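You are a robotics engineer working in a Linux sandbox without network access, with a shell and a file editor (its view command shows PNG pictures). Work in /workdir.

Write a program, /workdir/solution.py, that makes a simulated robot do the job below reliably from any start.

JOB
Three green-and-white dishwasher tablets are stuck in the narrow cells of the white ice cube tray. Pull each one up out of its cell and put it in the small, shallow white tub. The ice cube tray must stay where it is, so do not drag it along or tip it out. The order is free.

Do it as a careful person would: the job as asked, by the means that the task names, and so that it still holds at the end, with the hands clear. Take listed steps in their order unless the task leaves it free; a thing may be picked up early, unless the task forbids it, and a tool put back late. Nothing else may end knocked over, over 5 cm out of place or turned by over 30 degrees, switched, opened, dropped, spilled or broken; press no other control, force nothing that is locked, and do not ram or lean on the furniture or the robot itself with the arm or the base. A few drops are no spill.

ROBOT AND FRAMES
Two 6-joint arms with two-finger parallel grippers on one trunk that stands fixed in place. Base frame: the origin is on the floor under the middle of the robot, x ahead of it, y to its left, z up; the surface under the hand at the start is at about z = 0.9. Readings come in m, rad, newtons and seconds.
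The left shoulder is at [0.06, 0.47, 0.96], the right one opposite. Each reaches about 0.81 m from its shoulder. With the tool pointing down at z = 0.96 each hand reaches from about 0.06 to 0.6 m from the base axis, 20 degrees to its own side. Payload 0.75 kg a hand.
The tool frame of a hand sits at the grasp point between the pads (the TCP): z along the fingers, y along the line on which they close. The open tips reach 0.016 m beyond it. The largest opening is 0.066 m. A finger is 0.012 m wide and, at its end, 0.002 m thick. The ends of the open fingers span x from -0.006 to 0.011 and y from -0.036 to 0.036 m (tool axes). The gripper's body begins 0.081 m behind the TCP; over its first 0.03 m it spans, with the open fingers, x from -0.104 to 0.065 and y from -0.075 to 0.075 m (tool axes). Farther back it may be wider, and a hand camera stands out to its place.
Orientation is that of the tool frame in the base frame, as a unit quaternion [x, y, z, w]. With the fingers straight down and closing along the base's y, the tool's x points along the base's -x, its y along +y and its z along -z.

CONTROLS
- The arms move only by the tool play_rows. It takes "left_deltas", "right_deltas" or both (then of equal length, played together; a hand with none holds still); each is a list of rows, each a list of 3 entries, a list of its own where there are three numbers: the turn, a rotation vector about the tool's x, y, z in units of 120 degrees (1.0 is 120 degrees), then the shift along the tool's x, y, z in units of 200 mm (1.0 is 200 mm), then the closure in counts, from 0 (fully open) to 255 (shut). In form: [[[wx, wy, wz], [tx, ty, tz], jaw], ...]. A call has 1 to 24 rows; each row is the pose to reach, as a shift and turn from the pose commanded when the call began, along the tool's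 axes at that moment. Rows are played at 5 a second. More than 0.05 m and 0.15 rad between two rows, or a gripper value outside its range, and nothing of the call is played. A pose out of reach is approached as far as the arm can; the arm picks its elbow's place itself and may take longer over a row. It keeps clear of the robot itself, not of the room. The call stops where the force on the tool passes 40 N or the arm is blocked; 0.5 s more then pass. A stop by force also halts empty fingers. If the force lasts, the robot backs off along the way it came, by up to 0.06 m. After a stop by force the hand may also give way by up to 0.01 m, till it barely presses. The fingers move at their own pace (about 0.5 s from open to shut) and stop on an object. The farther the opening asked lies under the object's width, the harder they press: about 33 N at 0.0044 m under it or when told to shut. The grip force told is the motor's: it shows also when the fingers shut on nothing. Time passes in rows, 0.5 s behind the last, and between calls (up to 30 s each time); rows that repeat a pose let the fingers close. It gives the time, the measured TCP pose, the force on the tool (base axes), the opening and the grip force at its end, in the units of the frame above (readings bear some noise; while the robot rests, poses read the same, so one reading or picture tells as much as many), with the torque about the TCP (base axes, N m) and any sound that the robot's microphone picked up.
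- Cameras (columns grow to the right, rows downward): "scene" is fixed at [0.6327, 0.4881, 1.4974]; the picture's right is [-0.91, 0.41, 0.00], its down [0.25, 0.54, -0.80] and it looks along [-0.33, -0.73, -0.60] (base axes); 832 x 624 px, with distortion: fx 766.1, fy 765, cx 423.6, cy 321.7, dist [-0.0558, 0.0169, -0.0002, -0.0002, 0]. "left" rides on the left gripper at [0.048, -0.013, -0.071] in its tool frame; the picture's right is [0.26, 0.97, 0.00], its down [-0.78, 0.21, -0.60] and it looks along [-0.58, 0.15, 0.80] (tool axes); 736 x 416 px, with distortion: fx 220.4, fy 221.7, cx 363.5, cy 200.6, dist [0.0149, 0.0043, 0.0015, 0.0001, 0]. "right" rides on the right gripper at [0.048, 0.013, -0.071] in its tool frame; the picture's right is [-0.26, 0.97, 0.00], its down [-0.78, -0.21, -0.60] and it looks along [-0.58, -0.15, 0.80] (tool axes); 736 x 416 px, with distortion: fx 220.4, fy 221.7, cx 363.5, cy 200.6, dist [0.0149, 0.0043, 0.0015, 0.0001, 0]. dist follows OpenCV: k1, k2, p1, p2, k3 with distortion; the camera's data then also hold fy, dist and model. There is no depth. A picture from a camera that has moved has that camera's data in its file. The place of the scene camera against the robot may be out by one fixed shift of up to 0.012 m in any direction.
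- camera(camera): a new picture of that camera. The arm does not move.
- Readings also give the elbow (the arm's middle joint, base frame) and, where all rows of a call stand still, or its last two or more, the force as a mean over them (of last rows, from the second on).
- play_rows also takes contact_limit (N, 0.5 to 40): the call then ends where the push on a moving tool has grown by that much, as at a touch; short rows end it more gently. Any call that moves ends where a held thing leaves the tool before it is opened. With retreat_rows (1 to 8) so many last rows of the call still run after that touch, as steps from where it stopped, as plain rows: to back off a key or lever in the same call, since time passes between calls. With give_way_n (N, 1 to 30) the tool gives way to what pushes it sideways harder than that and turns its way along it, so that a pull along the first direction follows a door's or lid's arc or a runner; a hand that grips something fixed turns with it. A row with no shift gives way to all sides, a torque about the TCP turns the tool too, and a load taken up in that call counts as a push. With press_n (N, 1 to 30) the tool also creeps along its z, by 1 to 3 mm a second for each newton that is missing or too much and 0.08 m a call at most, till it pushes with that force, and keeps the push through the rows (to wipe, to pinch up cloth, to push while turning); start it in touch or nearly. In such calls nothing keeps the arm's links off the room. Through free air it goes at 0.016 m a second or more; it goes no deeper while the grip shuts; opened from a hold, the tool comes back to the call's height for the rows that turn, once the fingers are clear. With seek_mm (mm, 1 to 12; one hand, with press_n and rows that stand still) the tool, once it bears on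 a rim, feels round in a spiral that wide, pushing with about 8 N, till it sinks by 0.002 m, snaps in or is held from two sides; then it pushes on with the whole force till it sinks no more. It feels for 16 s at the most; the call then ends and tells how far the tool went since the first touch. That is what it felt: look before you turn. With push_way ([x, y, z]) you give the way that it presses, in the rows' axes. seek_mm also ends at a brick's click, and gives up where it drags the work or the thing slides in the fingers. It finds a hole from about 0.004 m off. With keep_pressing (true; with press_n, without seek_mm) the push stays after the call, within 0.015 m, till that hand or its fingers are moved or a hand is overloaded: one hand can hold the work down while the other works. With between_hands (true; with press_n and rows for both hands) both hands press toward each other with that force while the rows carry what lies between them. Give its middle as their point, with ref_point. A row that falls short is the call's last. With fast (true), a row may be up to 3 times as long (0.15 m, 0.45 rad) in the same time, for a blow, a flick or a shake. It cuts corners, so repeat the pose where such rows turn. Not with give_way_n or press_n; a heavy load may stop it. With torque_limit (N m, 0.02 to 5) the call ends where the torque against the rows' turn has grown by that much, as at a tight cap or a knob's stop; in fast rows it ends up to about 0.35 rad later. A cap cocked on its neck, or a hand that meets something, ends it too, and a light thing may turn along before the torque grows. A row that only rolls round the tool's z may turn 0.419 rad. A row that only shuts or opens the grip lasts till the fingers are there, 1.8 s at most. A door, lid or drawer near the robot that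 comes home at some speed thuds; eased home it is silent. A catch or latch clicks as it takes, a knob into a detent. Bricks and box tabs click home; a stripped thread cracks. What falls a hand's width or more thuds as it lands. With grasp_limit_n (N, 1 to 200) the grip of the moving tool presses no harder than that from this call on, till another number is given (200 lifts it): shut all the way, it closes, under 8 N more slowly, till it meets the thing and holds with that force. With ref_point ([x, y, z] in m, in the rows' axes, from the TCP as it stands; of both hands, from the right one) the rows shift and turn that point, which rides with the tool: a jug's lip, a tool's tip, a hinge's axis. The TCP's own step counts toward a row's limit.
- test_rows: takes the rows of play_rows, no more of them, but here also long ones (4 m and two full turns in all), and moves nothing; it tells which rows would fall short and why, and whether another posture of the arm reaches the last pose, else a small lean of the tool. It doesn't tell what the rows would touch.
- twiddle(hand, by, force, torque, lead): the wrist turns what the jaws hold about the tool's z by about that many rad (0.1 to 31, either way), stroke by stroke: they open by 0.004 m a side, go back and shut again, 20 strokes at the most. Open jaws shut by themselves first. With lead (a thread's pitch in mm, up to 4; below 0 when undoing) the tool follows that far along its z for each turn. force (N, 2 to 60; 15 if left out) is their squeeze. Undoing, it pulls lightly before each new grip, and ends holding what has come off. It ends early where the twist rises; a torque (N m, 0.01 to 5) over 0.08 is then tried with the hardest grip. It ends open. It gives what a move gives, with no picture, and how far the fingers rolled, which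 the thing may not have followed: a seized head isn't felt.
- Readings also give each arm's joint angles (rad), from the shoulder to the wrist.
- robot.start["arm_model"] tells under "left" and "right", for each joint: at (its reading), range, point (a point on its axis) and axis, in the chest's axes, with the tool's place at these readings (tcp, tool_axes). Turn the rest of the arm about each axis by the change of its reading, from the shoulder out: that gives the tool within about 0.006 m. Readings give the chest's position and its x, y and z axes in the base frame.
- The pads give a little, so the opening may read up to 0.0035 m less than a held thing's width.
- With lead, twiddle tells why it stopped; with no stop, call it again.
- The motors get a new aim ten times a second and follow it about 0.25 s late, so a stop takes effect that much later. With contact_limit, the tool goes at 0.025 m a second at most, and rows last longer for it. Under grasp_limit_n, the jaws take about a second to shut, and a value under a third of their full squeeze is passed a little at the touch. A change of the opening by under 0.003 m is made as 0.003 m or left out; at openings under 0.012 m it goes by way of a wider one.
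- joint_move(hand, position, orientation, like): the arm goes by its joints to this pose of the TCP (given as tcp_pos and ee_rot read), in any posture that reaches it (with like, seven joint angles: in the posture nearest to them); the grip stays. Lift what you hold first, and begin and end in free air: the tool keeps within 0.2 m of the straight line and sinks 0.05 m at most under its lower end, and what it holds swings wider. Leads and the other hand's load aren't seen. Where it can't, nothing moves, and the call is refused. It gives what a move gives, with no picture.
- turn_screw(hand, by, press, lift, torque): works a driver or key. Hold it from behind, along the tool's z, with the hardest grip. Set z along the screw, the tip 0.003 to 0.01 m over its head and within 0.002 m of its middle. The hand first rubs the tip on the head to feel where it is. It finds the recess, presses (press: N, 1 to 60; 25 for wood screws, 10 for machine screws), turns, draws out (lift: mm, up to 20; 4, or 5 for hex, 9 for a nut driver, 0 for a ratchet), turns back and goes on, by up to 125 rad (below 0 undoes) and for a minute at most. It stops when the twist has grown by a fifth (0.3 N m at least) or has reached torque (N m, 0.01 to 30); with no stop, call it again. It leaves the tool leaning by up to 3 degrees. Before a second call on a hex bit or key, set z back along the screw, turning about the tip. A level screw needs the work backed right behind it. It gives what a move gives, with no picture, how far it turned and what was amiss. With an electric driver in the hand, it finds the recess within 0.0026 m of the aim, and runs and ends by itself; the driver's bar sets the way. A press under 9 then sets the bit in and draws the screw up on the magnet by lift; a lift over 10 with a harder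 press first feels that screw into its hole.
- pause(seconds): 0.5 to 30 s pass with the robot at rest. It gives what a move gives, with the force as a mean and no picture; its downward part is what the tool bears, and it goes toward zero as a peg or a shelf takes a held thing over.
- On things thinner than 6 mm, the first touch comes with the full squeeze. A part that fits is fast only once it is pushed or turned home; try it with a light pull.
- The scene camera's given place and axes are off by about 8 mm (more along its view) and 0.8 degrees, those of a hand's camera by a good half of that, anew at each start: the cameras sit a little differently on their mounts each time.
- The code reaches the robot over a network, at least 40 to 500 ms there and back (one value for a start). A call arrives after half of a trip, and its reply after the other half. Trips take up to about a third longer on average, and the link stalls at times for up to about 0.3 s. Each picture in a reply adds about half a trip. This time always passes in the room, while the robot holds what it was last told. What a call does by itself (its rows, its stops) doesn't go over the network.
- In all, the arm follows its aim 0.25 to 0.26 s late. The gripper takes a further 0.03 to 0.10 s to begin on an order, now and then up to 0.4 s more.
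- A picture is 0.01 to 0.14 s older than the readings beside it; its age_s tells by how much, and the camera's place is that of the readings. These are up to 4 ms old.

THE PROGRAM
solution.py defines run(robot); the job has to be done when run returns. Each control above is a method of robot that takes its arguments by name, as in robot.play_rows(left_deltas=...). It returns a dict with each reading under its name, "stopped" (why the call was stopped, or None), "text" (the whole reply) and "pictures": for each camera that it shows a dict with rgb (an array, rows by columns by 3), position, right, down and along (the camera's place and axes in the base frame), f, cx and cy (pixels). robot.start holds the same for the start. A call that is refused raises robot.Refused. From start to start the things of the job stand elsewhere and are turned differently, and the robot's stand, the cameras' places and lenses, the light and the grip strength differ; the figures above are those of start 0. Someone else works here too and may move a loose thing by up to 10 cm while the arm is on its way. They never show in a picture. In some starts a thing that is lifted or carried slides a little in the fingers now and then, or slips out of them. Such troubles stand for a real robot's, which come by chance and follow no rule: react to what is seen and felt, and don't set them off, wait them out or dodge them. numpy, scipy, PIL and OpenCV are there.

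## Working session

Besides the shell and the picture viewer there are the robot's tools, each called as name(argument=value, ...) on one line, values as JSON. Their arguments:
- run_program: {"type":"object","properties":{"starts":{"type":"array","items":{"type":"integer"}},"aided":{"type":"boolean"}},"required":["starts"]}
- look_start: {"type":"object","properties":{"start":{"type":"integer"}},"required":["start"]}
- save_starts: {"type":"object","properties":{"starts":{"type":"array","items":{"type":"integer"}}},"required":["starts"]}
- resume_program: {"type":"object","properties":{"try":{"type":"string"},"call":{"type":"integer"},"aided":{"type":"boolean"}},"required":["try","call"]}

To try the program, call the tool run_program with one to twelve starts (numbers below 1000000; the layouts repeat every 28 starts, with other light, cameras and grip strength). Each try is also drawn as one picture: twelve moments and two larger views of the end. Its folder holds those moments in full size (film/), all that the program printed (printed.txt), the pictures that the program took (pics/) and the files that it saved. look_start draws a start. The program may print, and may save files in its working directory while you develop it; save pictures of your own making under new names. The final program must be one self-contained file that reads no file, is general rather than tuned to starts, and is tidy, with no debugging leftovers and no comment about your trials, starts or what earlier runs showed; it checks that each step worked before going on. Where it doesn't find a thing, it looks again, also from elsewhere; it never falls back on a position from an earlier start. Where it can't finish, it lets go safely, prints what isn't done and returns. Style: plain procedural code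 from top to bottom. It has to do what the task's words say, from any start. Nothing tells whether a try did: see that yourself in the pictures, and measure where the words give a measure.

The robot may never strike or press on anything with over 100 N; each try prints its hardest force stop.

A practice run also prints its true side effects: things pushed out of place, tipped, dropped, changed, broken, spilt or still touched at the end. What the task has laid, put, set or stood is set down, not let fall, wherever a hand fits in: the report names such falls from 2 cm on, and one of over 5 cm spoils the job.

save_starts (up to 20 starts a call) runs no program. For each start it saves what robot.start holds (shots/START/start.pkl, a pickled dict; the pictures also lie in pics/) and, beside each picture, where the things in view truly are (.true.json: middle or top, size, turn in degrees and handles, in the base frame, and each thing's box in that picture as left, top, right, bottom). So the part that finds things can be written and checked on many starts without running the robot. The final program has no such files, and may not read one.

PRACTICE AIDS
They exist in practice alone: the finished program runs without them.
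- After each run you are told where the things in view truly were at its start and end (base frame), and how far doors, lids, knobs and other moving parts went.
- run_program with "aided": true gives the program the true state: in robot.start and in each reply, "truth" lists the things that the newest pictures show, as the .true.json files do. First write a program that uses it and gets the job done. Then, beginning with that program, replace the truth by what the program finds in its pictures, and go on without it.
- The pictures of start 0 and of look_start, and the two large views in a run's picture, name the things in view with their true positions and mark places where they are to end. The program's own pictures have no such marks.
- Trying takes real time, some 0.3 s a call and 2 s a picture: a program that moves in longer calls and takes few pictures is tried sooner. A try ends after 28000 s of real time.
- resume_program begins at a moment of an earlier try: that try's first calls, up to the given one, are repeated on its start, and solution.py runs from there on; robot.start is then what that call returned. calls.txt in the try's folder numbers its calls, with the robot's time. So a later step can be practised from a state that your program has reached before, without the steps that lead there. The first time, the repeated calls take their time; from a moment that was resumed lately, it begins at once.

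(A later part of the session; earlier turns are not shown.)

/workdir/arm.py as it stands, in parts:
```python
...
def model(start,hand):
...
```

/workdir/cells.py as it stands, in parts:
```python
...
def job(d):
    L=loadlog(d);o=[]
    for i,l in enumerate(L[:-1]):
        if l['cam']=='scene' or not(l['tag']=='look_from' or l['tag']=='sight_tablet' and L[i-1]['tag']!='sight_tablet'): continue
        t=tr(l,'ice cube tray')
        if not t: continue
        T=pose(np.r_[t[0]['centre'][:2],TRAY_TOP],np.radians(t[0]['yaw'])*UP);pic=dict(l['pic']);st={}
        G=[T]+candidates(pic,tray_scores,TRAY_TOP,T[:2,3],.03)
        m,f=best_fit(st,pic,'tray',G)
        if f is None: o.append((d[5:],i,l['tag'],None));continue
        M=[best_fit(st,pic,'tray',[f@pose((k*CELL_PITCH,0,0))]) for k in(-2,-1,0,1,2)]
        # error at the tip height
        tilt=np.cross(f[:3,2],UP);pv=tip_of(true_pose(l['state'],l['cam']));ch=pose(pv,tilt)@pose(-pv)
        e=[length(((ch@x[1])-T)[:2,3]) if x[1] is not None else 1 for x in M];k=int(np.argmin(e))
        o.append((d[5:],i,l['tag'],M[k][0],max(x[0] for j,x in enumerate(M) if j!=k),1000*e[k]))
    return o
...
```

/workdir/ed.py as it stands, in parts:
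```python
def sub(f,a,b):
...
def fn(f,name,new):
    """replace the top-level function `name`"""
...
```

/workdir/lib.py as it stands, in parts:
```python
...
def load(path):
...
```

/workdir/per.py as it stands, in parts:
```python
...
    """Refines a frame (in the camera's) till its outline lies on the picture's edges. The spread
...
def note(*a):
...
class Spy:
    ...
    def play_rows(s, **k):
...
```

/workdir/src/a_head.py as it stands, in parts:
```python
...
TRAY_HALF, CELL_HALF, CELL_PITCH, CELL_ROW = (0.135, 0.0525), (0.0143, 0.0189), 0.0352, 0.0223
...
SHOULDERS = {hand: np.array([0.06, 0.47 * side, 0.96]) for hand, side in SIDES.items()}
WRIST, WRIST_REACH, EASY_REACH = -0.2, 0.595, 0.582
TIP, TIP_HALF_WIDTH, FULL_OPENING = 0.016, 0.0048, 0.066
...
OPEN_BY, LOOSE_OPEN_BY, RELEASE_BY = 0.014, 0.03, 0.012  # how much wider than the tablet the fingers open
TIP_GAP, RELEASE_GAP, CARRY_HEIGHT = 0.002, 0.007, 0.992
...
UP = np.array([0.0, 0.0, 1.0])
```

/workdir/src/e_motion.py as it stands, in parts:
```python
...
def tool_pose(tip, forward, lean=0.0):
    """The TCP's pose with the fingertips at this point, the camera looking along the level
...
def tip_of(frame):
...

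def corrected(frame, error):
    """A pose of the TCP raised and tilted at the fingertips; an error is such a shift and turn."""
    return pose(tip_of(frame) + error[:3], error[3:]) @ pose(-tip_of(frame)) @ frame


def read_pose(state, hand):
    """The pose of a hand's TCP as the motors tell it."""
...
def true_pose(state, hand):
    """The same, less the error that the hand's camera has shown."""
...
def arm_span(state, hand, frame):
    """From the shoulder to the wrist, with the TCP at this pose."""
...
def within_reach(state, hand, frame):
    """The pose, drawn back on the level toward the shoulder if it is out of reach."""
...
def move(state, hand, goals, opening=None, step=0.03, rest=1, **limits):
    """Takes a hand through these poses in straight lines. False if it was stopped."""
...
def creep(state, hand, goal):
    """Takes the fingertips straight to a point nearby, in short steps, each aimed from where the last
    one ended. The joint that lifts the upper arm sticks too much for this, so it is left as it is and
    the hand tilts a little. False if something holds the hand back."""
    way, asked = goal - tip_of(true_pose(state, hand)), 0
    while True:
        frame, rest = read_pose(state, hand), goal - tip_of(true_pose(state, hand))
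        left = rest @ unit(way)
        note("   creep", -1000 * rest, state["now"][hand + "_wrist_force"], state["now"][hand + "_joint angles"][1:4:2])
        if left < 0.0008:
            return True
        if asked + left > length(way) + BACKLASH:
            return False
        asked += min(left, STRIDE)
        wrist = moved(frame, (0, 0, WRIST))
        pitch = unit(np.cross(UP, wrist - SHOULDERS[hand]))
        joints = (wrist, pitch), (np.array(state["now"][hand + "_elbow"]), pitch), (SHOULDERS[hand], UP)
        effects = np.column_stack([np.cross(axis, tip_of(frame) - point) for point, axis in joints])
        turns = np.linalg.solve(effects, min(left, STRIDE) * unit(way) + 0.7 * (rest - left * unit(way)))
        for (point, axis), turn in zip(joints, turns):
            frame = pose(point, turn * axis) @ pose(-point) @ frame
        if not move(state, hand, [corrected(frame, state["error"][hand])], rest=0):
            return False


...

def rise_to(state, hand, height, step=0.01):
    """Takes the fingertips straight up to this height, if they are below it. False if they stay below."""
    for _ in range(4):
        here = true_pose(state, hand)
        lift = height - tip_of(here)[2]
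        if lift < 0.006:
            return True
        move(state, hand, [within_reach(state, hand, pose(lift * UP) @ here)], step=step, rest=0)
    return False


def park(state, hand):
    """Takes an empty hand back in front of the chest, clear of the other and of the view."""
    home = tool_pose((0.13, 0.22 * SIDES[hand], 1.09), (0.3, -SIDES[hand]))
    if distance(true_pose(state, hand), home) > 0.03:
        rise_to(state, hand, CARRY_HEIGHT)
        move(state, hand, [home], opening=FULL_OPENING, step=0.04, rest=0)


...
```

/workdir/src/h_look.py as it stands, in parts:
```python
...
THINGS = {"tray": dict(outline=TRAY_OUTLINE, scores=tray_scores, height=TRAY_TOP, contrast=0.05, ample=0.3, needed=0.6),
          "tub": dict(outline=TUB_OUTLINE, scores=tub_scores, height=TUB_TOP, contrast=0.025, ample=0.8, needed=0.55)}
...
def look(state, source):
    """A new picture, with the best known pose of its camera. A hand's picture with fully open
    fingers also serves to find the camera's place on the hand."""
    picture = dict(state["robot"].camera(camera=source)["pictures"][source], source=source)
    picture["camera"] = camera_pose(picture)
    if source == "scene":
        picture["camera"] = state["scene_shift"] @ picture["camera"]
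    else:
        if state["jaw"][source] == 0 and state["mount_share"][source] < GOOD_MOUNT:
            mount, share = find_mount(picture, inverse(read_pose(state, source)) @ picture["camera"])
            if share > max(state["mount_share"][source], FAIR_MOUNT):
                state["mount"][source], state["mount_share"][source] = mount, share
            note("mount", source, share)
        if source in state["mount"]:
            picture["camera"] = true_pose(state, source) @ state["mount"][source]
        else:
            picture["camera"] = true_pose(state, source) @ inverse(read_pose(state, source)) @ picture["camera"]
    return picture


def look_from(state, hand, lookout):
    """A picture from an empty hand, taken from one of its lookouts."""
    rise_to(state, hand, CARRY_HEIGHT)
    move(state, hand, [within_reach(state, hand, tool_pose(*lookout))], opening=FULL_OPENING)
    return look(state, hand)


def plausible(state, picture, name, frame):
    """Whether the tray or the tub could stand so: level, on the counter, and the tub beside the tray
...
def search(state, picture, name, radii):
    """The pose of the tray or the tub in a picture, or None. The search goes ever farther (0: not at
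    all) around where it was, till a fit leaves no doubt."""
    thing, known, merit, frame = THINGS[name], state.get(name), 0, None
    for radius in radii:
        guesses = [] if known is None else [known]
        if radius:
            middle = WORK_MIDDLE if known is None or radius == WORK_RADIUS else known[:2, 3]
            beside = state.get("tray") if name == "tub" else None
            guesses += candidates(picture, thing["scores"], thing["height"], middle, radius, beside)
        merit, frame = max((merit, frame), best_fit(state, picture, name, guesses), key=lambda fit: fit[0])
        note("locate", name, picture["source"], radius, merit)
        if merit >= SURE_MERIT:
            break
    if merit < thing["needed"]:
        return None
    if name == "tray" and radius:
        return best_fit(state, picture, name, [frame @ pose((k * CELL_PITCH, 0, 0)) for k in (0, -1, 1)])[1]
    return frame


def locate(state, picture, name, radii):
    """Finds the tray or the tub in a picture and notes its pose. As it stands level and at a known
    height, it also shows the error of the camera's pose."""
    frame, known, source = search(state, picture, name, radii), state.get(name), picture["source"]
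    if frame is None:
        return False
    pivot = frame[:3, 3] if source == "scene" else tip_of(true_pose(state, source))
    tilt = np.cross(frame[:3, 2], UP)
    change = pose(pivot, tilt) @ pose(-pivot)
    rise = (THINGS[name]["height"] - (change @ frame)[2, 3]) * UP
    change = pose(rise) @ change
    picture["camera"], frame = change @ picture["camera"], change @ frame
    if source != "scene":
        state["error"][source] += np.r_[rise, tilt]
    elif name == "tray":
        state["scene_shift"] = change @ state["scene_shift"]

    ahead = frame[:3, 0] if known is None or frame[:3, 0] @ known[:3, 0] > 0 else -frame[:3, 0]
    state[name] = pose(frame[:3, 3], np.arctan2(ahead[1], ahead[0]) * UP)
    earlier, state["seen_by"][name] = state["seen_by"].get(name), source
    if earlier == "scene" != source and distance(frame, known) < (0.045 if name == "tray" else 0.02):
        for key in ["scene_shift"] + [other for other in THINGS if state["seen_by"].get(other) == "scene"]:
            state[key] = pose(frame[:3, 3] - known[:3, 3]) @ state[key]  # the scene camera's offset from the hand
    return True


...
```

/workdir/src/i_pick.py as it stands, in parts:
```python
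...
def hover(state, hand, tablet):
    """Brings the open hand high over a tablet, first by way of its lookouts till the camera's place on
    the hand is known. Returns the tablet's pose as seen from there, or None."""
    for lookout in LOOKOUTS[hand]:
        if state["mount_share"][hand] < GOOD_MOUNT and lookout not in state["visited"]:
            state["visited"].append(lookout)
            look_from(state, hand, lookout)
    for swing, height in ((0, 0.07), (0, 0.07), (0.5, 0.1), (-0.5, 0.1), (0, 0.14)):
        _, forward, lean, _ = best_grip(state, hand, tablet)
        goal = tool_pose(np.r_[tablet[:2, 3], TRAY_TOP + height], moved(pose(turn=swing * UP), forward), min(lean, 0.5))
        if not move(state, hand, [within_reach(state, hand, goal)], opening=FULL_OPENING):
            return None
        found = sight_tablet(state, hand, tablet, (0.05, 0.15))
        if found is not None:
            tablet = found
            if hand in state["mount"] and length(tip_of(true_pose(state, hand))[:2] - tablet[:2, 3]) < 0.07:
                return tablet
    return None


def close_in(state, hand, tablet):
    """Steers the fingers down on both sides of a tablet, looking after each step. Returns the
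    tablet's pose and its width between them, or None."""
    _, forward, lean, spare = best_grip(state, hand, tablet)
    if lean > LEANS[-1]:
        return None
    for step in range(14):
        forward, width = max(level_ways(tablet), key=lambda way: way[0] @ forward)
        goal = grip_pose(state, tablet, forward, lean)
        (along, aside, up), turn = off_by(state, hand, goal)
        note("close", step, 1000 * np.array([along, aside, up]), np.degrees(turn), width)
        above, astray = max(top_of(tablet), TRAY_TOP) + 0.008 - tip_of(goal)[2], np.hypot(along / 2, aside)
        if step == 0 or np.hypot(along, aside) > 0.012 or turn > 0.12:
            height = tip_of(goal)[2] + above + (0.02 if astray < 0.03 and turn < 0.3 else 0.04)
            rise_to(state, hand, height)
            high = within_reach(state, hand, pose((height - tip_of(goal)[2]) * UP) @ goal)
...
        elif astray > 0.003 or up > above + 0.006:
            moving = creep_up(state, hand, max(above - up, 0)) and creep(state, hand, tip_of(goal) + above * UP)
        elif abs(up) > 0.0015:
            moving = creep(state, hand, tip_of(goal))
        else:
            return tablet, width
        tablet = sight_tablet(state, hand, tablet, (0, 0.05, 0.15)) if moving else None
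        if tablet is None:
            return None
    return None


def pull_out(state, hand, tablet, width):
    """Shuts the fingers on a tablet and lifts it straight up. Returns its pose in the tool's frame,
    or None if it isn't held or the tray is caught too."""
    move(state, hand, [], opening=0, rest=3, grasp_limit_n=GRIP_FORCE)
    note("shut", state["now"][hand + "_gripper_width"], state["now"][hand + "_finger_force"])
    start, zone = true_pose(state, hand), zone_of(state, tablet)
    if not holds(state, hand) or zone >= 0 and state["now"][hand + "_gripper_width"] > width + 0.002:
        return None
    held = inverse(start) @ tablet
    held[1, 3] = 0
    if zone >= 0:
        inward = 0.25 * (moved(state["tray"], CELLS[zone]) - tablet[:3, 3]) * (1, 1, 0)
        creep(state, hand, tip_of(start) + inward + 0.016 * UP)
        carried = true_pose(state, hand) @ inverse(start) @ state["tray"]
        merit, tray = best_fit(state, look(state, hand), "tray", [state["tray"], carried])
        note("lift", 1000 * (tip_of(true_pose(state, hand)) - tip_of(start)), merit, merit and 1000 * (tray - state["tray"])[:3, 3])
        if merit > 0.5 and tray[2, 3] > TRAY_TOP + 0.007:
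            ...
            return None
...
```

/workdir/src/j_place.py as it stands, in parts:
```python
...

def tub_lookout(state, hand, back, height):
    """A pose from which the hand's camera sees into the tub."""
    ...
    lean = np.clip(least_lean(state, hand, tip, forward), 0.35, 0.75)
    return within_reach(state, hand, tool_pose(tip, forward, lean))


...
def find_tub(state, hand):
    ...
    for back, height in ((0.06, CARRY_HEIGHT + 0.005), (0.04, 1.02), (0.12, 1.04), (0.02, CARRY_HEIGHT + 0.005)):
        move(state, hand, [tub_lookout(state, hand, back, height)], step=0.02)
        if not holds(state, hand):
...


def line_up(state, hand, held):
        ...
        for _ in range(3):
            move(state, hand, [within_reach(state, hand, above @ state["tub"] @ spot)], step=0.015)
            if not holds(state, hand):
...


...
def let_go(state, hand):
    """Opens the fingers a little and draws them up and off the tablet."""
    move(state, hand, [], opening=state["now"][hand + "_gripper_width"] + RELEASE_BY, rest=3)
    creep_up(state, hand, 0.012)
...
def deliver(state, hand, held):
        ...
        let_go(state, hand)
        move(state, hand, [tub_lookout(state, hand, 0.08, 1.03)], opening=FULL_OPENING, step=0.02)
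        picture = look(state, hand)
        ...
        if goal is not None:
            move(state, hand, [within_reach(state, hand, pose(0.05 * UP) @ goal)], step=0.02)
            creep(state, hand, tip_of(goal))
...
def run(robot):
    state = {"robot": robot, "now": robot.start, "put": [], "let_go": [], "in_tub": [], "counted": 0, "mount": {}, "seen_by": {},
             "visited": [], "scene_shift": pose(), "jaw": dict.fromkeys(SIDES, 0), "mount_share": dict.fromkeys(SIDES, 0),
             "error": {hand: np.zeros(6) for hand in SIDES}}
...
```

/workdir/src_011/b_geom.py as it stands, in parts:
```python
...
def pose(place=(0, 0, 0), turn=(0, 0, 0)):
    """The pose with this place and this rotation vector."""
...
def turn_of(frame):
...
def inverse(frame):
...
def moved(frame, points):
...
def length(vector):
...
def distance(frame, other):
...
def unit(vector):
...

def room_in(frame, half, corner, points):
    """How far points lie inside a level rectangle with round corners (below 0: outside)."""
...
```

View /workdir/pics/m.png

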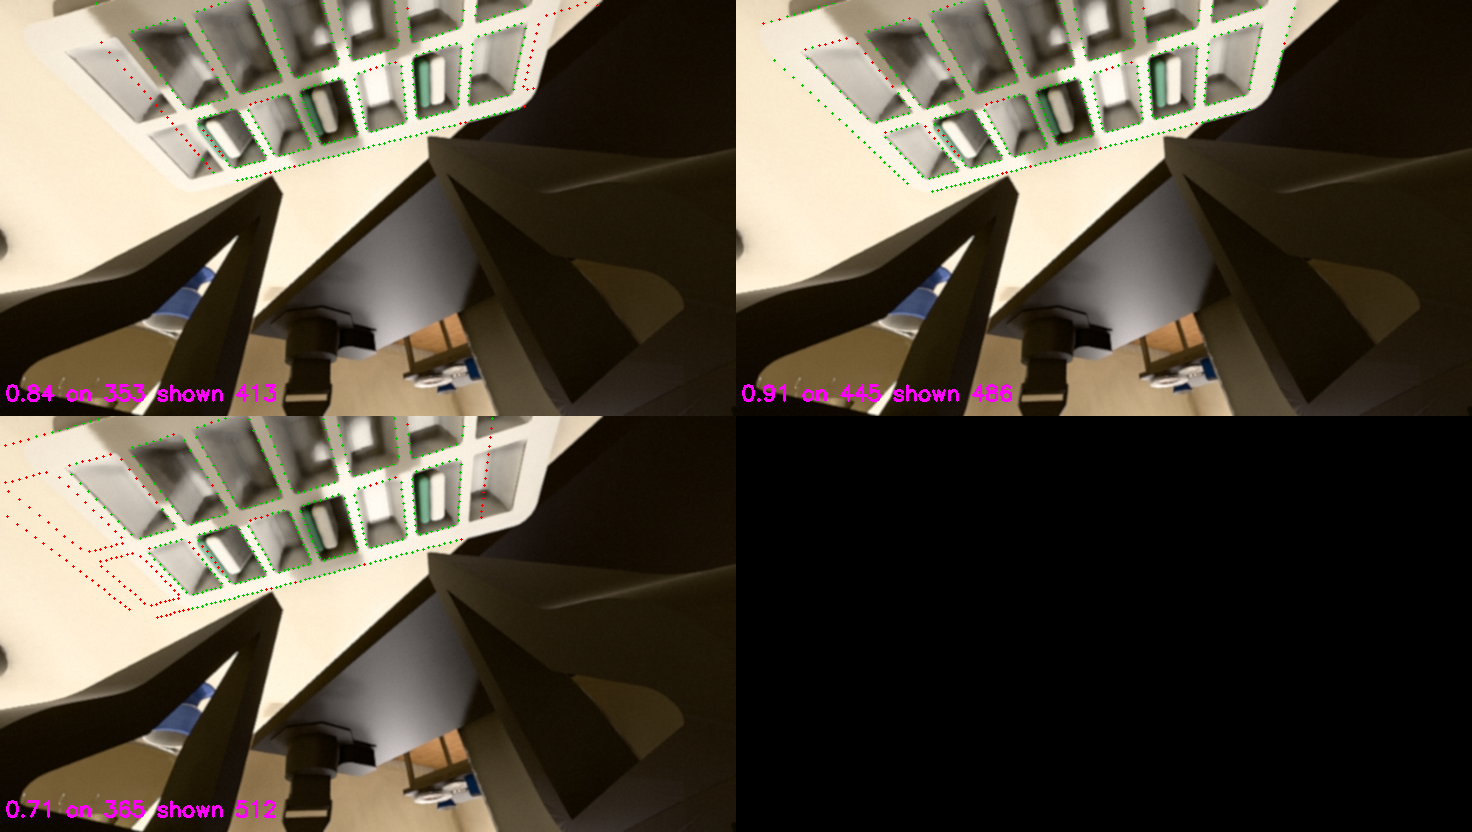

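```bash
cd /workdir && python3 - <<'E'
from ed import *
fn('h_look.py','best_fit','''def refine(state, picture, name, guess):
    """Fits the tray's or the tub's outline from a guess. Returns the pose and the shares of fit_outline."""
    thing, camera = THINGS[name], picture["camera"]
    spread = (0.05, 0.05, 0.2, 0.05, 0.05, 0.02)
    if picture["source"] == "scene":  # once the tray has shown this camera's height and tilt, they are trusted
        spread = (0.002, 0.002, 1, 1, 1, 0.0004) if name == "tub" and "tray" in state else (0.02, 0.02, 1, 1, 1, 0.01)
    frame, on_edge, shown = fit_outline(picture, inverse(camera) @ guess, thing["outline"], spread, thing["contrast"])
    return camera @ frame, on_edge, shown


def unmoved(state, name, frame):
    return name in state and distance(frame, state[name]) < 0.02 and abs(frame[:3, 0] @ state[name][:3, 0]) > 0.99


def best_fit(state, picture, name, guesses):
    """The best fit from these guesses, as merit and pose. One that lies where the thing was is preferred."""
    fits = [(0, None)]
    for guess in guesses:
        frame, on_edge, shown = refine(state, picture, name, guess)
        if plausible(state, picture, name, frame):
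            merit = on_edge * np.sqrt(min(shown / THINGS[name]["ample"], 1)) * (0.92 + 0.1 * shown)
            fits.append((merit + 0.1 * unmoved(state, name, frame), frame))
    return max(fits, key=lambda fit: fit[0])
''')
sub('h_look.py','''    if name == "tray" and radius:
        return best_fit(state, picture, name, [frame @ pose((k * CELL_PITCH, 0, 0)) for k in (0, -1, 1)])[1]
''','''    if name == "tray" and radius:  # it fits nearly as well one cell farther on, but with fewer edges
        fits = [refine(state, picture, name, frame @ pose((k * CELL_PITCH, 0, 0))) for k in (0, -1, 1)]
        return max(fits, key=lambda fit: fit[1] * fit[2] + 0.02 * unmoved(state, name, fit[0]))[0]
''')
fn('h_look.py','locate','''def locate(state, picture, name, radii):
    """Finds the tray or the tub in a picture and notes its pose. As it stands level and at a known
    height, it shows the error of the camera's tilt and height. Where the scene camera has just seen it,
    it also shows how far a hand is off on the level."""
    frame, known, source = search(state, picture, name, radii), state.get(name), picture["source"]
    if frame is None:
        return False
    pivot = frame[:3, 3] if source == "scene" else tip_of(true_pose(state, source))
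    tilt = np.cross(frame[:3, 2], UP)
    change = pose(pivot, tilt) @ pose(-pivot)
    shift = (THINGS[name]["height"] - (change @ frame)[2, 3]) * UP
    if state["seen_by"].get(name) == "scene" != source and distance(change @ frame, known) < 0.045:
        shift = (known - change @ frame)[:3, 3]
    change = pose(shift) @ change
    if source != "scene":
        state["error"][source] += np.r_[shift, tilt]
    elif name == "tray":
        state["scene_error"] = change @ state["scene_error"]

    picture["camera"], frame = change @ picture["camera"], change @ frame
    ahead = frame[:3, 0] if known is None or frame[:3, 0] @ known[:3, 0] > 0 else -frame[:3, 0]
    state[name], state["seen_by"][name] = pose(frame[:3, 3], np.arctan2(ahead[1], ahead[0]) * UP), source
    return True
''')
sub('h_look.py','state["scene_shift"] @ picture','state["scene_error"] @ picture')
sub('j_place.py','"scene_shift"','"scene_error"')
sub('b_geom.py','def room_in(','''def between(start, end, step):
    """Poses on the straight way from one pose (left out) to another, at most this far apart."""
    shift, turn = end[:3, 3] - start[:3, 3], turn_of(inverse(start) @ end)
    count = int(max(length(shift) / step, length(turn) / min(5 * step, 0.14))) + 1
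    return [pose(k / count * shift) @ start @ pose(turn=k / count * turn) for k in range(1, count + 1)]


def turned(frame, point, turn):
    """A pose after a turn about a point."""
    return pose(point, turn) @ pose(-np.asarray(point)) @ frame


def room_in(''')
fn('e_motion.py','corrected','''def corrected(frame, error):
    """A pose of the TCP shifted and tilted at the fingertips; an error is such a shift and turn."""
    return pose(error[:3]) @ turned(frame, tip_of(frame), error[3:])
''')
sub('h_look.py','change = pose(pivot, tilt) @ pose(-pivot)','change = turned(pose(), pivot, tilt)')
fn('e_motion.py','move','''def move(state, hand, goal, opening=None, step=0.03, rest=0, **limits):
    """Takes a hand straight to a pose and rests there for so many rows. False if it was stopped."""
    if opening is not None:
        state["jaw"][hand] = round(255 * (1 - min(opening / FULL_OPENING, 1)))
    path = [read_pose(state, hand)]
    path += between(path[0], corrected(goal, -state["error"][hand]), step)
    path += [path[-1]] * rest
    for first in range(0, len(path) - 1, 24):
        changes = [inverse(path[first]) @ frame for frame in path[first + 1:first + 25]]
        rows = [[(turn_of(change) / np.radians(120)).tolist(), (change[:3, 3] / 0.2).tolist(), state["jaw"][hand]]
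                for change in changes]
        state["now"] = state["robot"].play_rows(**{hand + "_deltas": rows}, **limits)
        if state["now"]["stopped"]:
            return False
    return True


def upper_arm_slope(state, hand, frame):
    """How steeply the upper arm rises with the TCP at this pose."""
    span = arm_span(state, hand, frame)
    return np.arcsin(unit(span)[2]) + np.arccos(min(length(span) / ARM_LENGTH, 1))


def lift_upper_arm(state, hand):
    """Asks the joint that lifts the upper arm to rise, till it just follows."""
    start = state["now"][hand + "_joint angles"][1]
    for _ in range(8):
        frame = read_pose(state, hand)
        axis = unit(np.cross(moved(frame, (0, 0, WRIST)) - SHOULDERS[hand], UP))
        move(state, hand, corrected(turned(frame, SHOULDERS[hand], 0.015 * axis), state["error"][hand]))
        note("   slack", 1000 * (state["now"][hand + "_joint angles"][1] - start))
        if state["now"][hand + "_joint angles"][1] < start - 0.004:
            return


def travel(state, hand, goal, opening=None, step=0.03):
    """Takes a hand to a pose, or as near as it reaches. The joint that lifts the upper arm lags by much
    when it reverses, and the hand would sink by that; so where it has to rise on a low way, its slack is
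    taken up first."""
    goal, here = within_reach(state, hand, goal), true_pose(state, hand)
    low = [frame for frame in [here] + between(here, goal, 0.01) if tip_of(frame)[2] < CARRY_HEIGHT + 0.03]
    slopes = np.array([upper_arm_slope(state, hand, frame) for frame in low])
    if (slopes > np.minimum.accumulate(slopes) + 0.02).any():
        lift_upper_arm(state, hand)
    return move(state, hand, goal, opening, step, rest=1)
''')
sub('e_motion.py','frame = pose(point, turn * axis) @ pose(-point) @ frame','frame = turned(frame, point, turn * axis)')
sub('e_motion.py','[corrected(frame, state["error"][hand])], rest=0)','corrected(frame, state["error"][hand]))')
sub('e_motion.py','[within_reach(state, hand, pose(lift * UP) @ here)], step=step, rest=0)','within_reach(state, hand, pose(lift * UP) @ here), step=0.01)')
sub('e_motion.py','height, step=0.01):','height):')
sub('e_motion.py','move(state, hand, [home], opening=FULL_OPENING, step=0.04, rest=0)','travel(state, hand, home, FULL_OPENING, step=0.04)')
sub('a_head.py','WRIST, WRIST_REACH, EASY_REACH = -0.2, 0.595, 0.582','WRIST, ARM_LENGTH, WRIST_REACH, EASY_REACH = -0.2, 0.607, 0.595, 0.582')
sub('h_look.py','move(state, hand, [within_reach(state, hand, tool_pose(*lookout))], opening=FULL_OPENING)','travel(state, hand, tool_pose(*lookout), FULL_OPENING)')
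sub('i_pick.py','move(state, hand, [within_reach(state, hand, goal)], opening=FULL_OPENING)','travel(state, hand, goal, FULL_OPENING)')
sub('i_pick.py','''            high = within_reach(state, hand, pose((height - tip_of(goal)[2]) * UP) @ goal)
            moving = move(state, hand, [high], opening=width + spare, step=0.012)
''','''            moving = travel(state, hand, pose((height - tip_of(goal)[2]) * UP) @ goal, width + spare, step=0.012)
''')
sub('i_pick.py','move(state, hand, [], opening=0, rest=3,','move(state, hand, true_pose(state, hand), opening=0, rest=2,')
sub('i_pick.py','''            look_from(state, hand, lookout)
''','''            locate(state, look_from(state, hand, lookout), "tray", (0.05, 0.15))
''')
sub('j_place.py','move(state, hand, [tub_lookout(state, hand, back, height)], step=0.02)','travel(state, hand, tub_lookout(state, hand, back, height), step=0.02)')
sub('j_place.py','move(state, hand, [within_reach(state, hand, above @ state["tub"] @ spot)], step=0.015)','travel(state, hand, above @ state["tub"] @ spot, step=0.015)')
sub('j_place.py','move(state, hand, [], opening=state["now"][hand + "_gripper_width"] + RELEASE_BY, rest=3)','move(state, hand, true_pose(state, hand), opening=state["now"][hand + "_gripper_width"] + RELEASE_BY, rest=2)')
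sub('j_place.py','move(state, hand, [tub_lookout(state, hand, 0.08, 1.03)], opening=FULL_OPENING, step=0.02)','travel(state, hand, tub_lookout(state, hand, 0.08, 1.03), FULL_OPENING, step=0.02)')
sub('j_place.py','move(state, hand, [within_reach(state, hand, pose(0.05 * UP) @ goal)], step=0.02)','travel(state, hand, pose(0.05 * UP) @ goal, step=0.02)')
sub('j_place.py','return within_reach(state, hand, tool_pose(tip, forward, lean))','return tool_pose(tip, forward, lean)')
E
grep -n "move(" src/*.py; ./build.sh; python3 - <<'E'
from arm import *
S,m=model(23,'right');P=np.array(m['point']);print(length(P[3]-P[1]),length(P[5]-P[3]),length(P[5]-P[3])+length(P[3]-P[1]))
C=pickle.load(open('runs/015_start23/calls.pkl','rb'))
for n,li,k,o in C[::12]:
    if 'right_deltas' in k:
        st=dict(now=o,error={'right':np.zeros(6)});f=read_pose(st,'right');print('%.3f %.0f'%(upper_arm_slope(st,'right',f)+o['right_joint angles'][1],1000*length(arm_span(st,'right',f))),end=' | ')
E
sed -i 's/M=\[best_fit(st,pic,.tray.,\[f@pose((k\*CELL_PITCH,0,0))\]) for k in(-2,-1,0,1,2)\]/M=[(a*b,g) for g,a,b in [refine(st,pic,"tray",f@pose((k*CELL_PITCH,0,0))) for k in(-2,-1,0,1,2)]]/' cells.py; echo; OMP_NUM_THREADS=1 python3 cells.py
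```

```text
src/e_motion.py:44:def move(state, hand, goal, opening=None, step=0.03, rest=0, **limits):
src/e_motion.py:73:        move(state, hand, corrected(turned(frame, SHOULDERS[hand], 0.015 * axis), state["error"][hand]))
src/e_motion.py:88:    return move(state, hand, goal, opening, step, rest=1)
src/e_motion.py:112:        if not move(state, hand, corrected(frame, state["error"][hand])):
src/e_motion.py:127:        move(state, hand, within_reach(state, hand, pose(lift * UP) @ here), step=0.01)
src/i_pick.py:142:    move(state, hand, true_pose(state, hand), opening=0, rest=2, grasp_limit_n=GRIP_FORCE)
src/j_place.py:114:    move(state, hand, true_pose(state, hand), opening=state["now"][hand + "_gripper_width"] + RELEASE_BY, rest=2)
0.3058783745216389 0.29995608011840663 0.6058344546400456
1.387 434 | 1.384 575 | 1.384 575 | 1.386 583 | 1.384 573 | 1.385 572 | 
look_from 32 []
 merit [33.5 51.4 73.2] margin [ 1.9  3.8  4.7  5.7  8.8 13.2] err [ 5.6 13.6 18.1]
   ('012_start20', 27) 0.45 0.43 8
   ('012_start17', 35) 0.33 0.30 15
   ('012_start10', 1) 0.57 0.53 4
   ('015_start22', 1) 0.72 0.67 10
   ('015_start17', 1) 0.35 0.30 14
sight_tablet 56 []
 merit [31.4 35.1 65.2] margin [ 1.3  1.9  2.2  6.1  8.9 13.6] err [ 6.5 11.7 13.6]
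   ('015_start25', 127) 0.32 0.30 11
   ('015_start25', 95) 0.31 0.30 11
   ('015_start25', 143) 0.32 0.31 11
   ('012_start10', 16) 0.52 0.50 9
   ('015_start25', 111) 0.33 0.31 11
```

```bash
cd /workdir && ./build.sh && wc -l src/*.py solution.py && cat src/a_head.py src/b_geom.py
```

```text
    38 src/a_head.py
    89 src/b_geom.py
    93 src/c_outline.py
    71 src/d_search.py
   141 src/e_motion.py
    33 src/f_fingers.py
   118 src/g_tablets.py
   146 src/h_look.py
   160 src/i_pick.py
   165 src/j_place.py
    38 src/z_debug.py
  1092 solution.py
  2184 total
"""Pull three dishwasher tablets out of an ice cube tray and set them down in a tub.

The arms' readings are off by several degrees, so all close work is steered by the hand's
camera: its place on the hand is found from the fingers, and the hand's place against the
tray or the tub from their outlines. Poses are 4 x 4 matrices, lengths metres.
"""
import cv2
import numpy as np
from scipy.spatial.transform import Rotation

# The things. The frames of the tray and the tub lie in their top faces, x along their length.
COUNTER, FLOOR, TRAY_TOP, TUB_TOP = 0.9, 0.904, 0.932, 0.935
TRAY_HALF, CELL_HALF, CELL_PITCH, CELL_ROW = (0.135, 0.0525), (0.0143, 0.0189), 0.0352, 0.0223
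CELLS = np.array([(i * CELL_PITCH, j * CELL_ROW, 0) for i in range(-3, 4) for j in (-1, 1)])
TUB_HALF, TUB_WALL, TUB_CORNER, TUB_TAPER = (0.0625, 0.05), 0.003, 0.015, 0.0042
TABLETS, TABLET_HALF, GREEN_FROM = 3, np.array([0.0075, 0.013, 0.018]), 0.002  # green where x is larger
TABLET_POINTS = TABLET_HALF * np.stack(np.meshgrid(*[(-1, 0, 1)] * 3), -1).reshape(-1, 3)
ON_COUNTER, IN_TUB, ON_TRAY = -3, -2, -1  # the zones; those of the cells are their numbers
COUNTER_EDGE, WORK_MIDDLE, WORK_RADIUS = 0.25, (0.5, 0.0), 0.3
GRID = 0.002

# The robot. TIP and WRIST are places along the tool's z.
SIDES = {"right": -1, "left": 1}
SHOULDERS = {hand: np.array([0.06, 0.47 * side, 0.96]) for hand, side in SIDES.items()}
WRIST, ARM_LENGTH, WRIST_REACH, EASY_REACH = -0.2, 0.607, 0.595, 0.582
TIP, TIP_HALF_WIDTH, FULL_OPENING = 0.016, 0.0048, 0.066
FAIR_MOUNT, GOOD_MOUNT = 0.45, 0.7  # how much of each finger's outline a picture must show
STRIDE, BACKLASH = 0.003, 0.018

# The handling.
GRIP_FORCE, ATTEMPTS = 20, 9
OPEN_BY, LOOSE_OPEN_BY, RELEASE_BY = 0.014, 0.03, 0.012  # how much wider than the tablet the fingers open
TIP_GAP, RELEASE_GAP, CARRY_HEIGHT = 0.002, 0.007, 0.992
LEANS = np.radians(np.arange(0, 58, 1.5))
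LOOKOUTS = {hand: [((x, y * side, z), (1, -turn * side), lean) for x, y, z, turn, lean in
                   ((0.3, 0.08, 1.06, 0.3, 0.0), (0.42, 0.08, 1.04, 0.5, 0.2), (0.32, -0.02, 1.05, 0.9, 0.1))]
            for hand, side in SIDES.items()}  # fingertips, forward direction, lean
UP = np.array([0.0, 0.0, 1.0])


# ---------------------------------------------------------------- geometry

def pose(place=(0, 0, 0), turn=(0, 0, 0)):
    """The pose with this place and this rotation vector."""
    frame = np.eye(4)
    frame[:3, :3] = Rotation.from_rotvec(turn).as_matrix()
    frame[:3, 3] = place
    return frame


def turn_of(frame):
    return Rotation.from_matrix(frame[:3, :3]).as_rotvec()


def inverse(frame):
    return np.linalg.inv(frame)


def moved(frame, points):
    return np.asarray(points) @ frame[:3, :3].T + frame[:3, 3]


def length(vector):
    return np.linalg.norm(vector, axis=-1)


def distance(frame, other):
    return length(frame[:3, 3] - other[:3, 3])


def unit(vector):
    return vector / np.maximum(length(vector), 1e-12)[..., None]


def between(start, end, step):
    """Poses on the straight way from one pose (left out) to another, at most this far apart."""
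    shift, turn = end[:3, 3] - start[:3, 3], turn_of(inverse(start) @ end)
    count = int(max(length(shift) / step, length(turn) / min(5 * step, 0.14))) + 1
    return [pose(k / count * shift) @ start @ pose(turn=k / count * turn) for k in range(1, count + 1)]


def turned(frame, point, turn):
    """A pose after a turn about a point."""
    return pose(point, turn) @ pose(-np.asarray(point)) @ frame


def room_in(frame, half, corner, points):
    """How far points lie inside a level rectangle with round corners (below 0: outside)."""
    over = np.abs(moved(inverse(frame), points)[..., :2]) - half + corner
    return corner - length(np.maximum(over, 0)) - np.minimum(over.max(-1), 0)


def camera_pose(picture):
    """Where the robot says that the picture was taken from."""
    axes = np.column_stack([picture["right"], picture["down"], picture["along"]])
    return pose(picture["position"], Rotation.from_matrix(axes).as_rotvec())


def project(picture, points):
    """Pixels of points in the camera's frame; those out of the lens's field land far outside."""
    depth = np.maximum(points[..., 2], 1e-6)
    x, y = np.clip(points[..., 0] / depth, -2.5, 2.5), np.clip(points[..., 1] / depth, -2.5, 2.5)
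    k1, k2, p1, p2, k3 = picture.get("dist", np.zeros(5))
    r = x * x + y * y
    radial = 1 + r * (k1 + r * (k2 + r * k3))
    u = x * radial + 2 * p1 * x * y + p2 * (r + 2 * x * x)
    v = y * radial + 2 * p2 * x * y + p1 * (r + 2 * y * y)
    return np.stack([picture["f"] * u + picture["cx"], picture.get("fy", picture["f"]) * v + picture["cy"]], -1)


def in_view(picture, pixels):
    rows, columns = picture["rgb"].shape[:2]
    return (pixels > 2).all(-1) & (pixels < (columns - 3, rows - 3)).all(-1)


def sample(image, pixels):
    grid = pixels.reshape(len(pixels), -1, 2).astype(np.float32)
    values = cv2.remap(image, grid, None, cv2.INTER_LINEAR, borderMode=cv2.BORDER_REPLICATE)
    return values.reshape(pixels.shape[:-1] + image.shape[2:])


def brightness(picture):
    """Brightness in blue, less some red: so white plastic stands out best from a cream counter."""
    if "brightness" not in picture:
        grey = np.maximum(picture["rgb"].astype(np.float32) @ np.float32([-0.25, 0.15, 1.1]), 0)
        picture["brightness"] = cv2.GaussianBlur(grey, (0, 0), 0.6)
    return picture["brightness"]
```

```bash
cd /workdir && cat src/c_outline.py src/d_search.py
```

```text
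# ---------------------------------------------------------------- outlines

DARK, WASHED_OUT = 55, 242  # the robot is darker than the first; above the second no edge shows
PLAIN, FAINT, FOOT = range(3)  # kinds of edges; either side of a faint one may be the brighter


def line_edge(start, end, bright, kind=PLAIN):
    """Rows of an outline along a straight edge: point, tangent, the way to its bright side, kind."""
    start, end = np.array(start, float), np.array(end, float)
    points = np.linspace(start, end, int(length(end - start) / 0.004) + 2)
    return np.column_stack([points, np.tile([*unit(end - start), *bright, kind], (len(points), 1))])


def box_edges(middle, half, corner, outward, kind=PLAIN):
    """The sides of a level rectangle without its corners, bright outside (1) or inside (-1)."""
    x, y = half
    sides = []
    for s in (-1, 1):
        sides.append(line_edge((s * x, corner - y, 0), (s * x, y - corner, 0), (s * outward, 0, 0), kind))
        sides.append(line_edge((corner - x, s * y, 0), (x - corner, s * y, 0), (0, s * outward, 0), kind))
    rows = np.vstack(sides)
    rows[:, :3] += middle
    return rows


def tub_edges(inset, outward, level=0.0, kind=PLAIN):
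    """An edge that runs all round the tub, with its round corners."""
    rows = [box_edges((0, 0, level), np.subtract(TUB_HALF, inset), TUB_CORNER - inset, outward, kind)]
    for angle in np.radians(np.arange(11.25, 360, 22.5)):
        way = np.array([np.cos(angle), np.sin(angle), 0])
        centre = np.sign(way) * (TUB_HALF[0] - TUB_CORNER, TUB_HALF[1] - TUB_CORNER, 0) + level * UP
        rows.append([[*(centre + (TUB_CORNER - inset) * way), -way[1], way[0], 0, *(outward * way), kind]])
    return np.vstack(rows)


TRAY_OUTLINE = np.vstack([box_edges(cell, CELL_HALF, 0.003, 1) for cell in CELLS]
                         + [box_edges((0, 0, 0), TRAY_HALF, 0.012, -1, FAINT)])
TUB_OUTLINE = np.vstack([tub_edges(0, -1), tub_edges(TUB_WALL, 1), tub_edges(TUB_TAPER, -1, COUNTER - TUB_TOP, FOOT)])


def find_edges(picture, frame, outline, reach, contrast):
    """Looks for each point of an outline across its edge, up to reach pixels away. The frame is
    given in the camera's. Returns the pixels expected, the normals, the shifts found, their
    weights (0: no edge), and which points are shown: in the picture, clear of the black robot,
    not washed out and, if they lie at a foot, on the camera's side."""
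    points = moved(frame, outline[:, :3])
    pixels = project(picture, points)
    along = unit(project(picture, points + 1e-4 * outline[:, 3:6] @ frame[:3, :3].T) - pixels)
    across = along[:, ::-1] * (1, -1)
    to_bright = project(picture, points + 1e-4 * outline[:, 6:9] @ frame[:3, :3].T) - pixels
    across *= np.sign((across * to_bright).sum(1))[:, None]

    steps = np.arange(-reach - 1, reach + 1.01, 0.5)
    line = pixels[:, None] + steps[:, None] * across[:, None]
    profile = np.mean([sample(brightness(picture), line + k * along[:, None]) for k in (-1.5, -0.5, 0.5, 1.5)], 0)
    rise = (profile[:, 2:] - profile[:, :-2]) / (profile.max(1, keepdims=True) + 20)
    rise = np.where(outline[:, 9:] == FAINT, np.abs(rise), rise)
    before, here, after, steps = rise[:, :-2], rise[:, 1:-1], rise[:, 2:], steps[2:-2]
    merit = np.clip(here / contrast, 0, 3) * np.exp(-0.5 * (steps / reach) ** 2) * (here > before) * (here >= after)
    best = np.arange(len(outline)), merit.argmax(1)
    bend = np.minimum(before[best] - 2 * here[best] + after[best], -1e-6)
    shifts = steps[best[1]] + np.clip(0.25 * (before[best] - after[best]) / bend, -0.25, 0.25)
    facing = (outline[:, 9] != FOOT) | ((unit(points) * (outline[:, 6:9] @ frame[:3, :3].T)).sum(1) > 0.2)
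    shown = in_view(picture, pixels) & facing & (profile.max(1) > DARK) & (profile.min(1) < WASHED_OUT)
    weights = np.clip(here[best] / contrast, 0, 1) * (merit[best] > 0.15) * shown
    return pixels, across, shifts, weights, shown


def fit_outline(picture, guess, outline, spread, contrast, reaches=(8, 6, 4, 3, 2, 1.5)):
    """Refines a frame (in the camera's) till its outline lies on the picture's edges. The spread
    tells how far the guess may be off: three turns, three shifts. Returns the frame, the share
    of the points shown that lie on an edge, and the share of all points that are shown."""
    frame, spread = guess, np.array(spread)
    nudges = [pose(change[3:], change[:3]) for change in 1e-5 * np.eye(6)]
    for reach in reaches:
        pixels, across, shifts, weights, _ = find_edges(picture, frame, outline, reach, contrast)
        found = pixels + across * shifts[:, None]
        weights = weights * np.where(outline[:, 9] == FAINT, 0.3, 1)
        for _ in range(3):
            now = project(picture, moved(frame, outline[:, :3]))
            misses = ((found - now) * across).sum(1)
            slopes = np.column_stack([((project(picture, moved(frame @ nudge, outline[:, :3])) - now) * across).sum(1)
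                                      for nudge in nudges]) / 1e-5
            trust = weights / (1 + (misses / (0.5 * reach)) ** 2) ** 2 / reach ** 2
            drift = inverse(guess) @ frame
            change = np.linalg.solve(slopes.T @ (slopes * trust[:, None]) + np.diag(spread ** -2.0),
                                     slopes.T @ (trust * misses) - np.r_[turn_of(drift), drift[:3, 3]] / spread ** 2)
            frame = frame @ pose(change[3:], change[:3])
    _, _, shifts, weights, shown = find_edges(picture, frame, outline, 2, contrast)
    on_edge = (weights > 0.3) & (np.abs(shifts) < 1.0)
    return frame, on_edge.sum() / max(shown.sum(), 1), shown.mean()


# ---------------------------------------------------------------- finding the tray and the tub

def level_grid(middle, radius, height, step):
    """A square of points at one height, x along its columns and y along its rows."""
    steps = np.arange(-round(radius / step), round(radius / step) + 1) * step
    x, y = np.meshgrid(middle[0] + steps, middle[1] + steps)
    return np.dstack([x, y, np.full_like(x, height)])


def top_view(picture, image, grid):
    """An image that belongs to the picture, as it falls on the points of a grid."""
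    pixels = project(picture, moved(inverse(picture["camera"]), grid))
    return sample(image, pixels) * in_view(picture, pixels)


def shifted(image, x, y):
    """A top view read this far off along x and y."""
    return np.roll(image, (-round(y / GRID), -round(x / GRID)), (0, 1))


def side_scores(evidence, half_length):
    """Evidence for an edge along the columns, as its mean over a side's length, with some slack."""
    mean = cv2.blur(evidence, (1, 2 * round(half_length / GRID) + 1))
    return cv2.dilate(mean, np.ones((1, 3), np.uint8))


def tray_scores(view):
    """How well each place of a top view fits the middle of a tray that lies along its rows."""
    cell = 0
    for image, (half, other), back in ((view, CELL_HALF, np.asarray), (view.T, CELL_HALF[::-1], np.transpose)):
        rise = np.tanh(cv2.Sobel(image, cv2.CV_32F, 1, 0) / 0.25)
        cell = cell + back(shifted(side_scores(rise, other), half, 0) + shifted(side_scores(-rise, other), -half, 0))
    return sum(shifted(cell, x, y) for x, y, _ in CELLS) / (4 * len(CELLS))


def tub_scores(view):
    """The same for the tub, whose rim shows as a thin bright line."""
    sides = []
    for image, (half, other), back in ((view, TUB_HALF, np.asarray), (view.T, TUB_HALF[::-1], np.transpose)):
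        image = cv2.blur(image, (1, 5))
        over = image - shifted(image, 2 * GRID, 0), image - shifted(image, -2 * GRID, 0)
        ridge = side_scores(np.tanh(np.maximum(np.minimum(*over) + 0.1 * np.maximum(*over), 0) / 0.03), other - 0.008)
        sides += [back(shifted(ridge, s * (half - TUB_WALL / 2), 0)) for s in (-1, 1)]
    return np.mean(np.sqrt(np.maximum(sides, 0)), 0)


def candidates(picture, scores, height, middle, radius, tray=None):
    """The likeliest level poses at this height, around this middle and, if given, beside this tray."""
    grid = level_grid(middle, radius + TRAY_HALF[0], height, GRID)
    view, size = top_view(picture, np.log(brightness(picture) + 20), grid), len(grid)
    offsets = grid - grid[size // 2, size // 2]
    bright = cv2.blur(np.float32(view > np.log(DARK + 20)), (40, 40)) > 0.2
    allowed = np.float32((length(offsets) < radius) & (grid[..., 0] > COUNTER_EDGE) & bright)
    if tray is not None:
        allowed *= room_in(tray, TRAY_HALF, 0, grid) < -0.035
    found = []
    for degrees in range(0, 180, 3):
        turn = cv2.getRotationMatrix2D((size // 2, size // 2), degrees, 1)
        score = scores(cv2.warpAffine(view, turn, (size, size))) * cv2.warpAffine(allowed, turn, (size, size))
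        frame = pose(grid[size // 2, size // 2], np.radians(degrees) * UP)
        for _ in range(3):
            _, best, _, (column, row) = cv2.minMaxLoc(score)
            found.append((best, frame @ pose(offsets[row, column])))
            cv2.circle(score, (column, row), round(0.02 / GRID), 0, -1)
    kept = []
    for _, frame in sorted(found, key=lambda entry: -entry[0]):
        if not any(distance(frame, other) < 0.02 and abs(frame[:3, 0] @ other[:3, 0]) > 0.97 for other in kept):
            kept.append(frame)
    return kept[:8]
```

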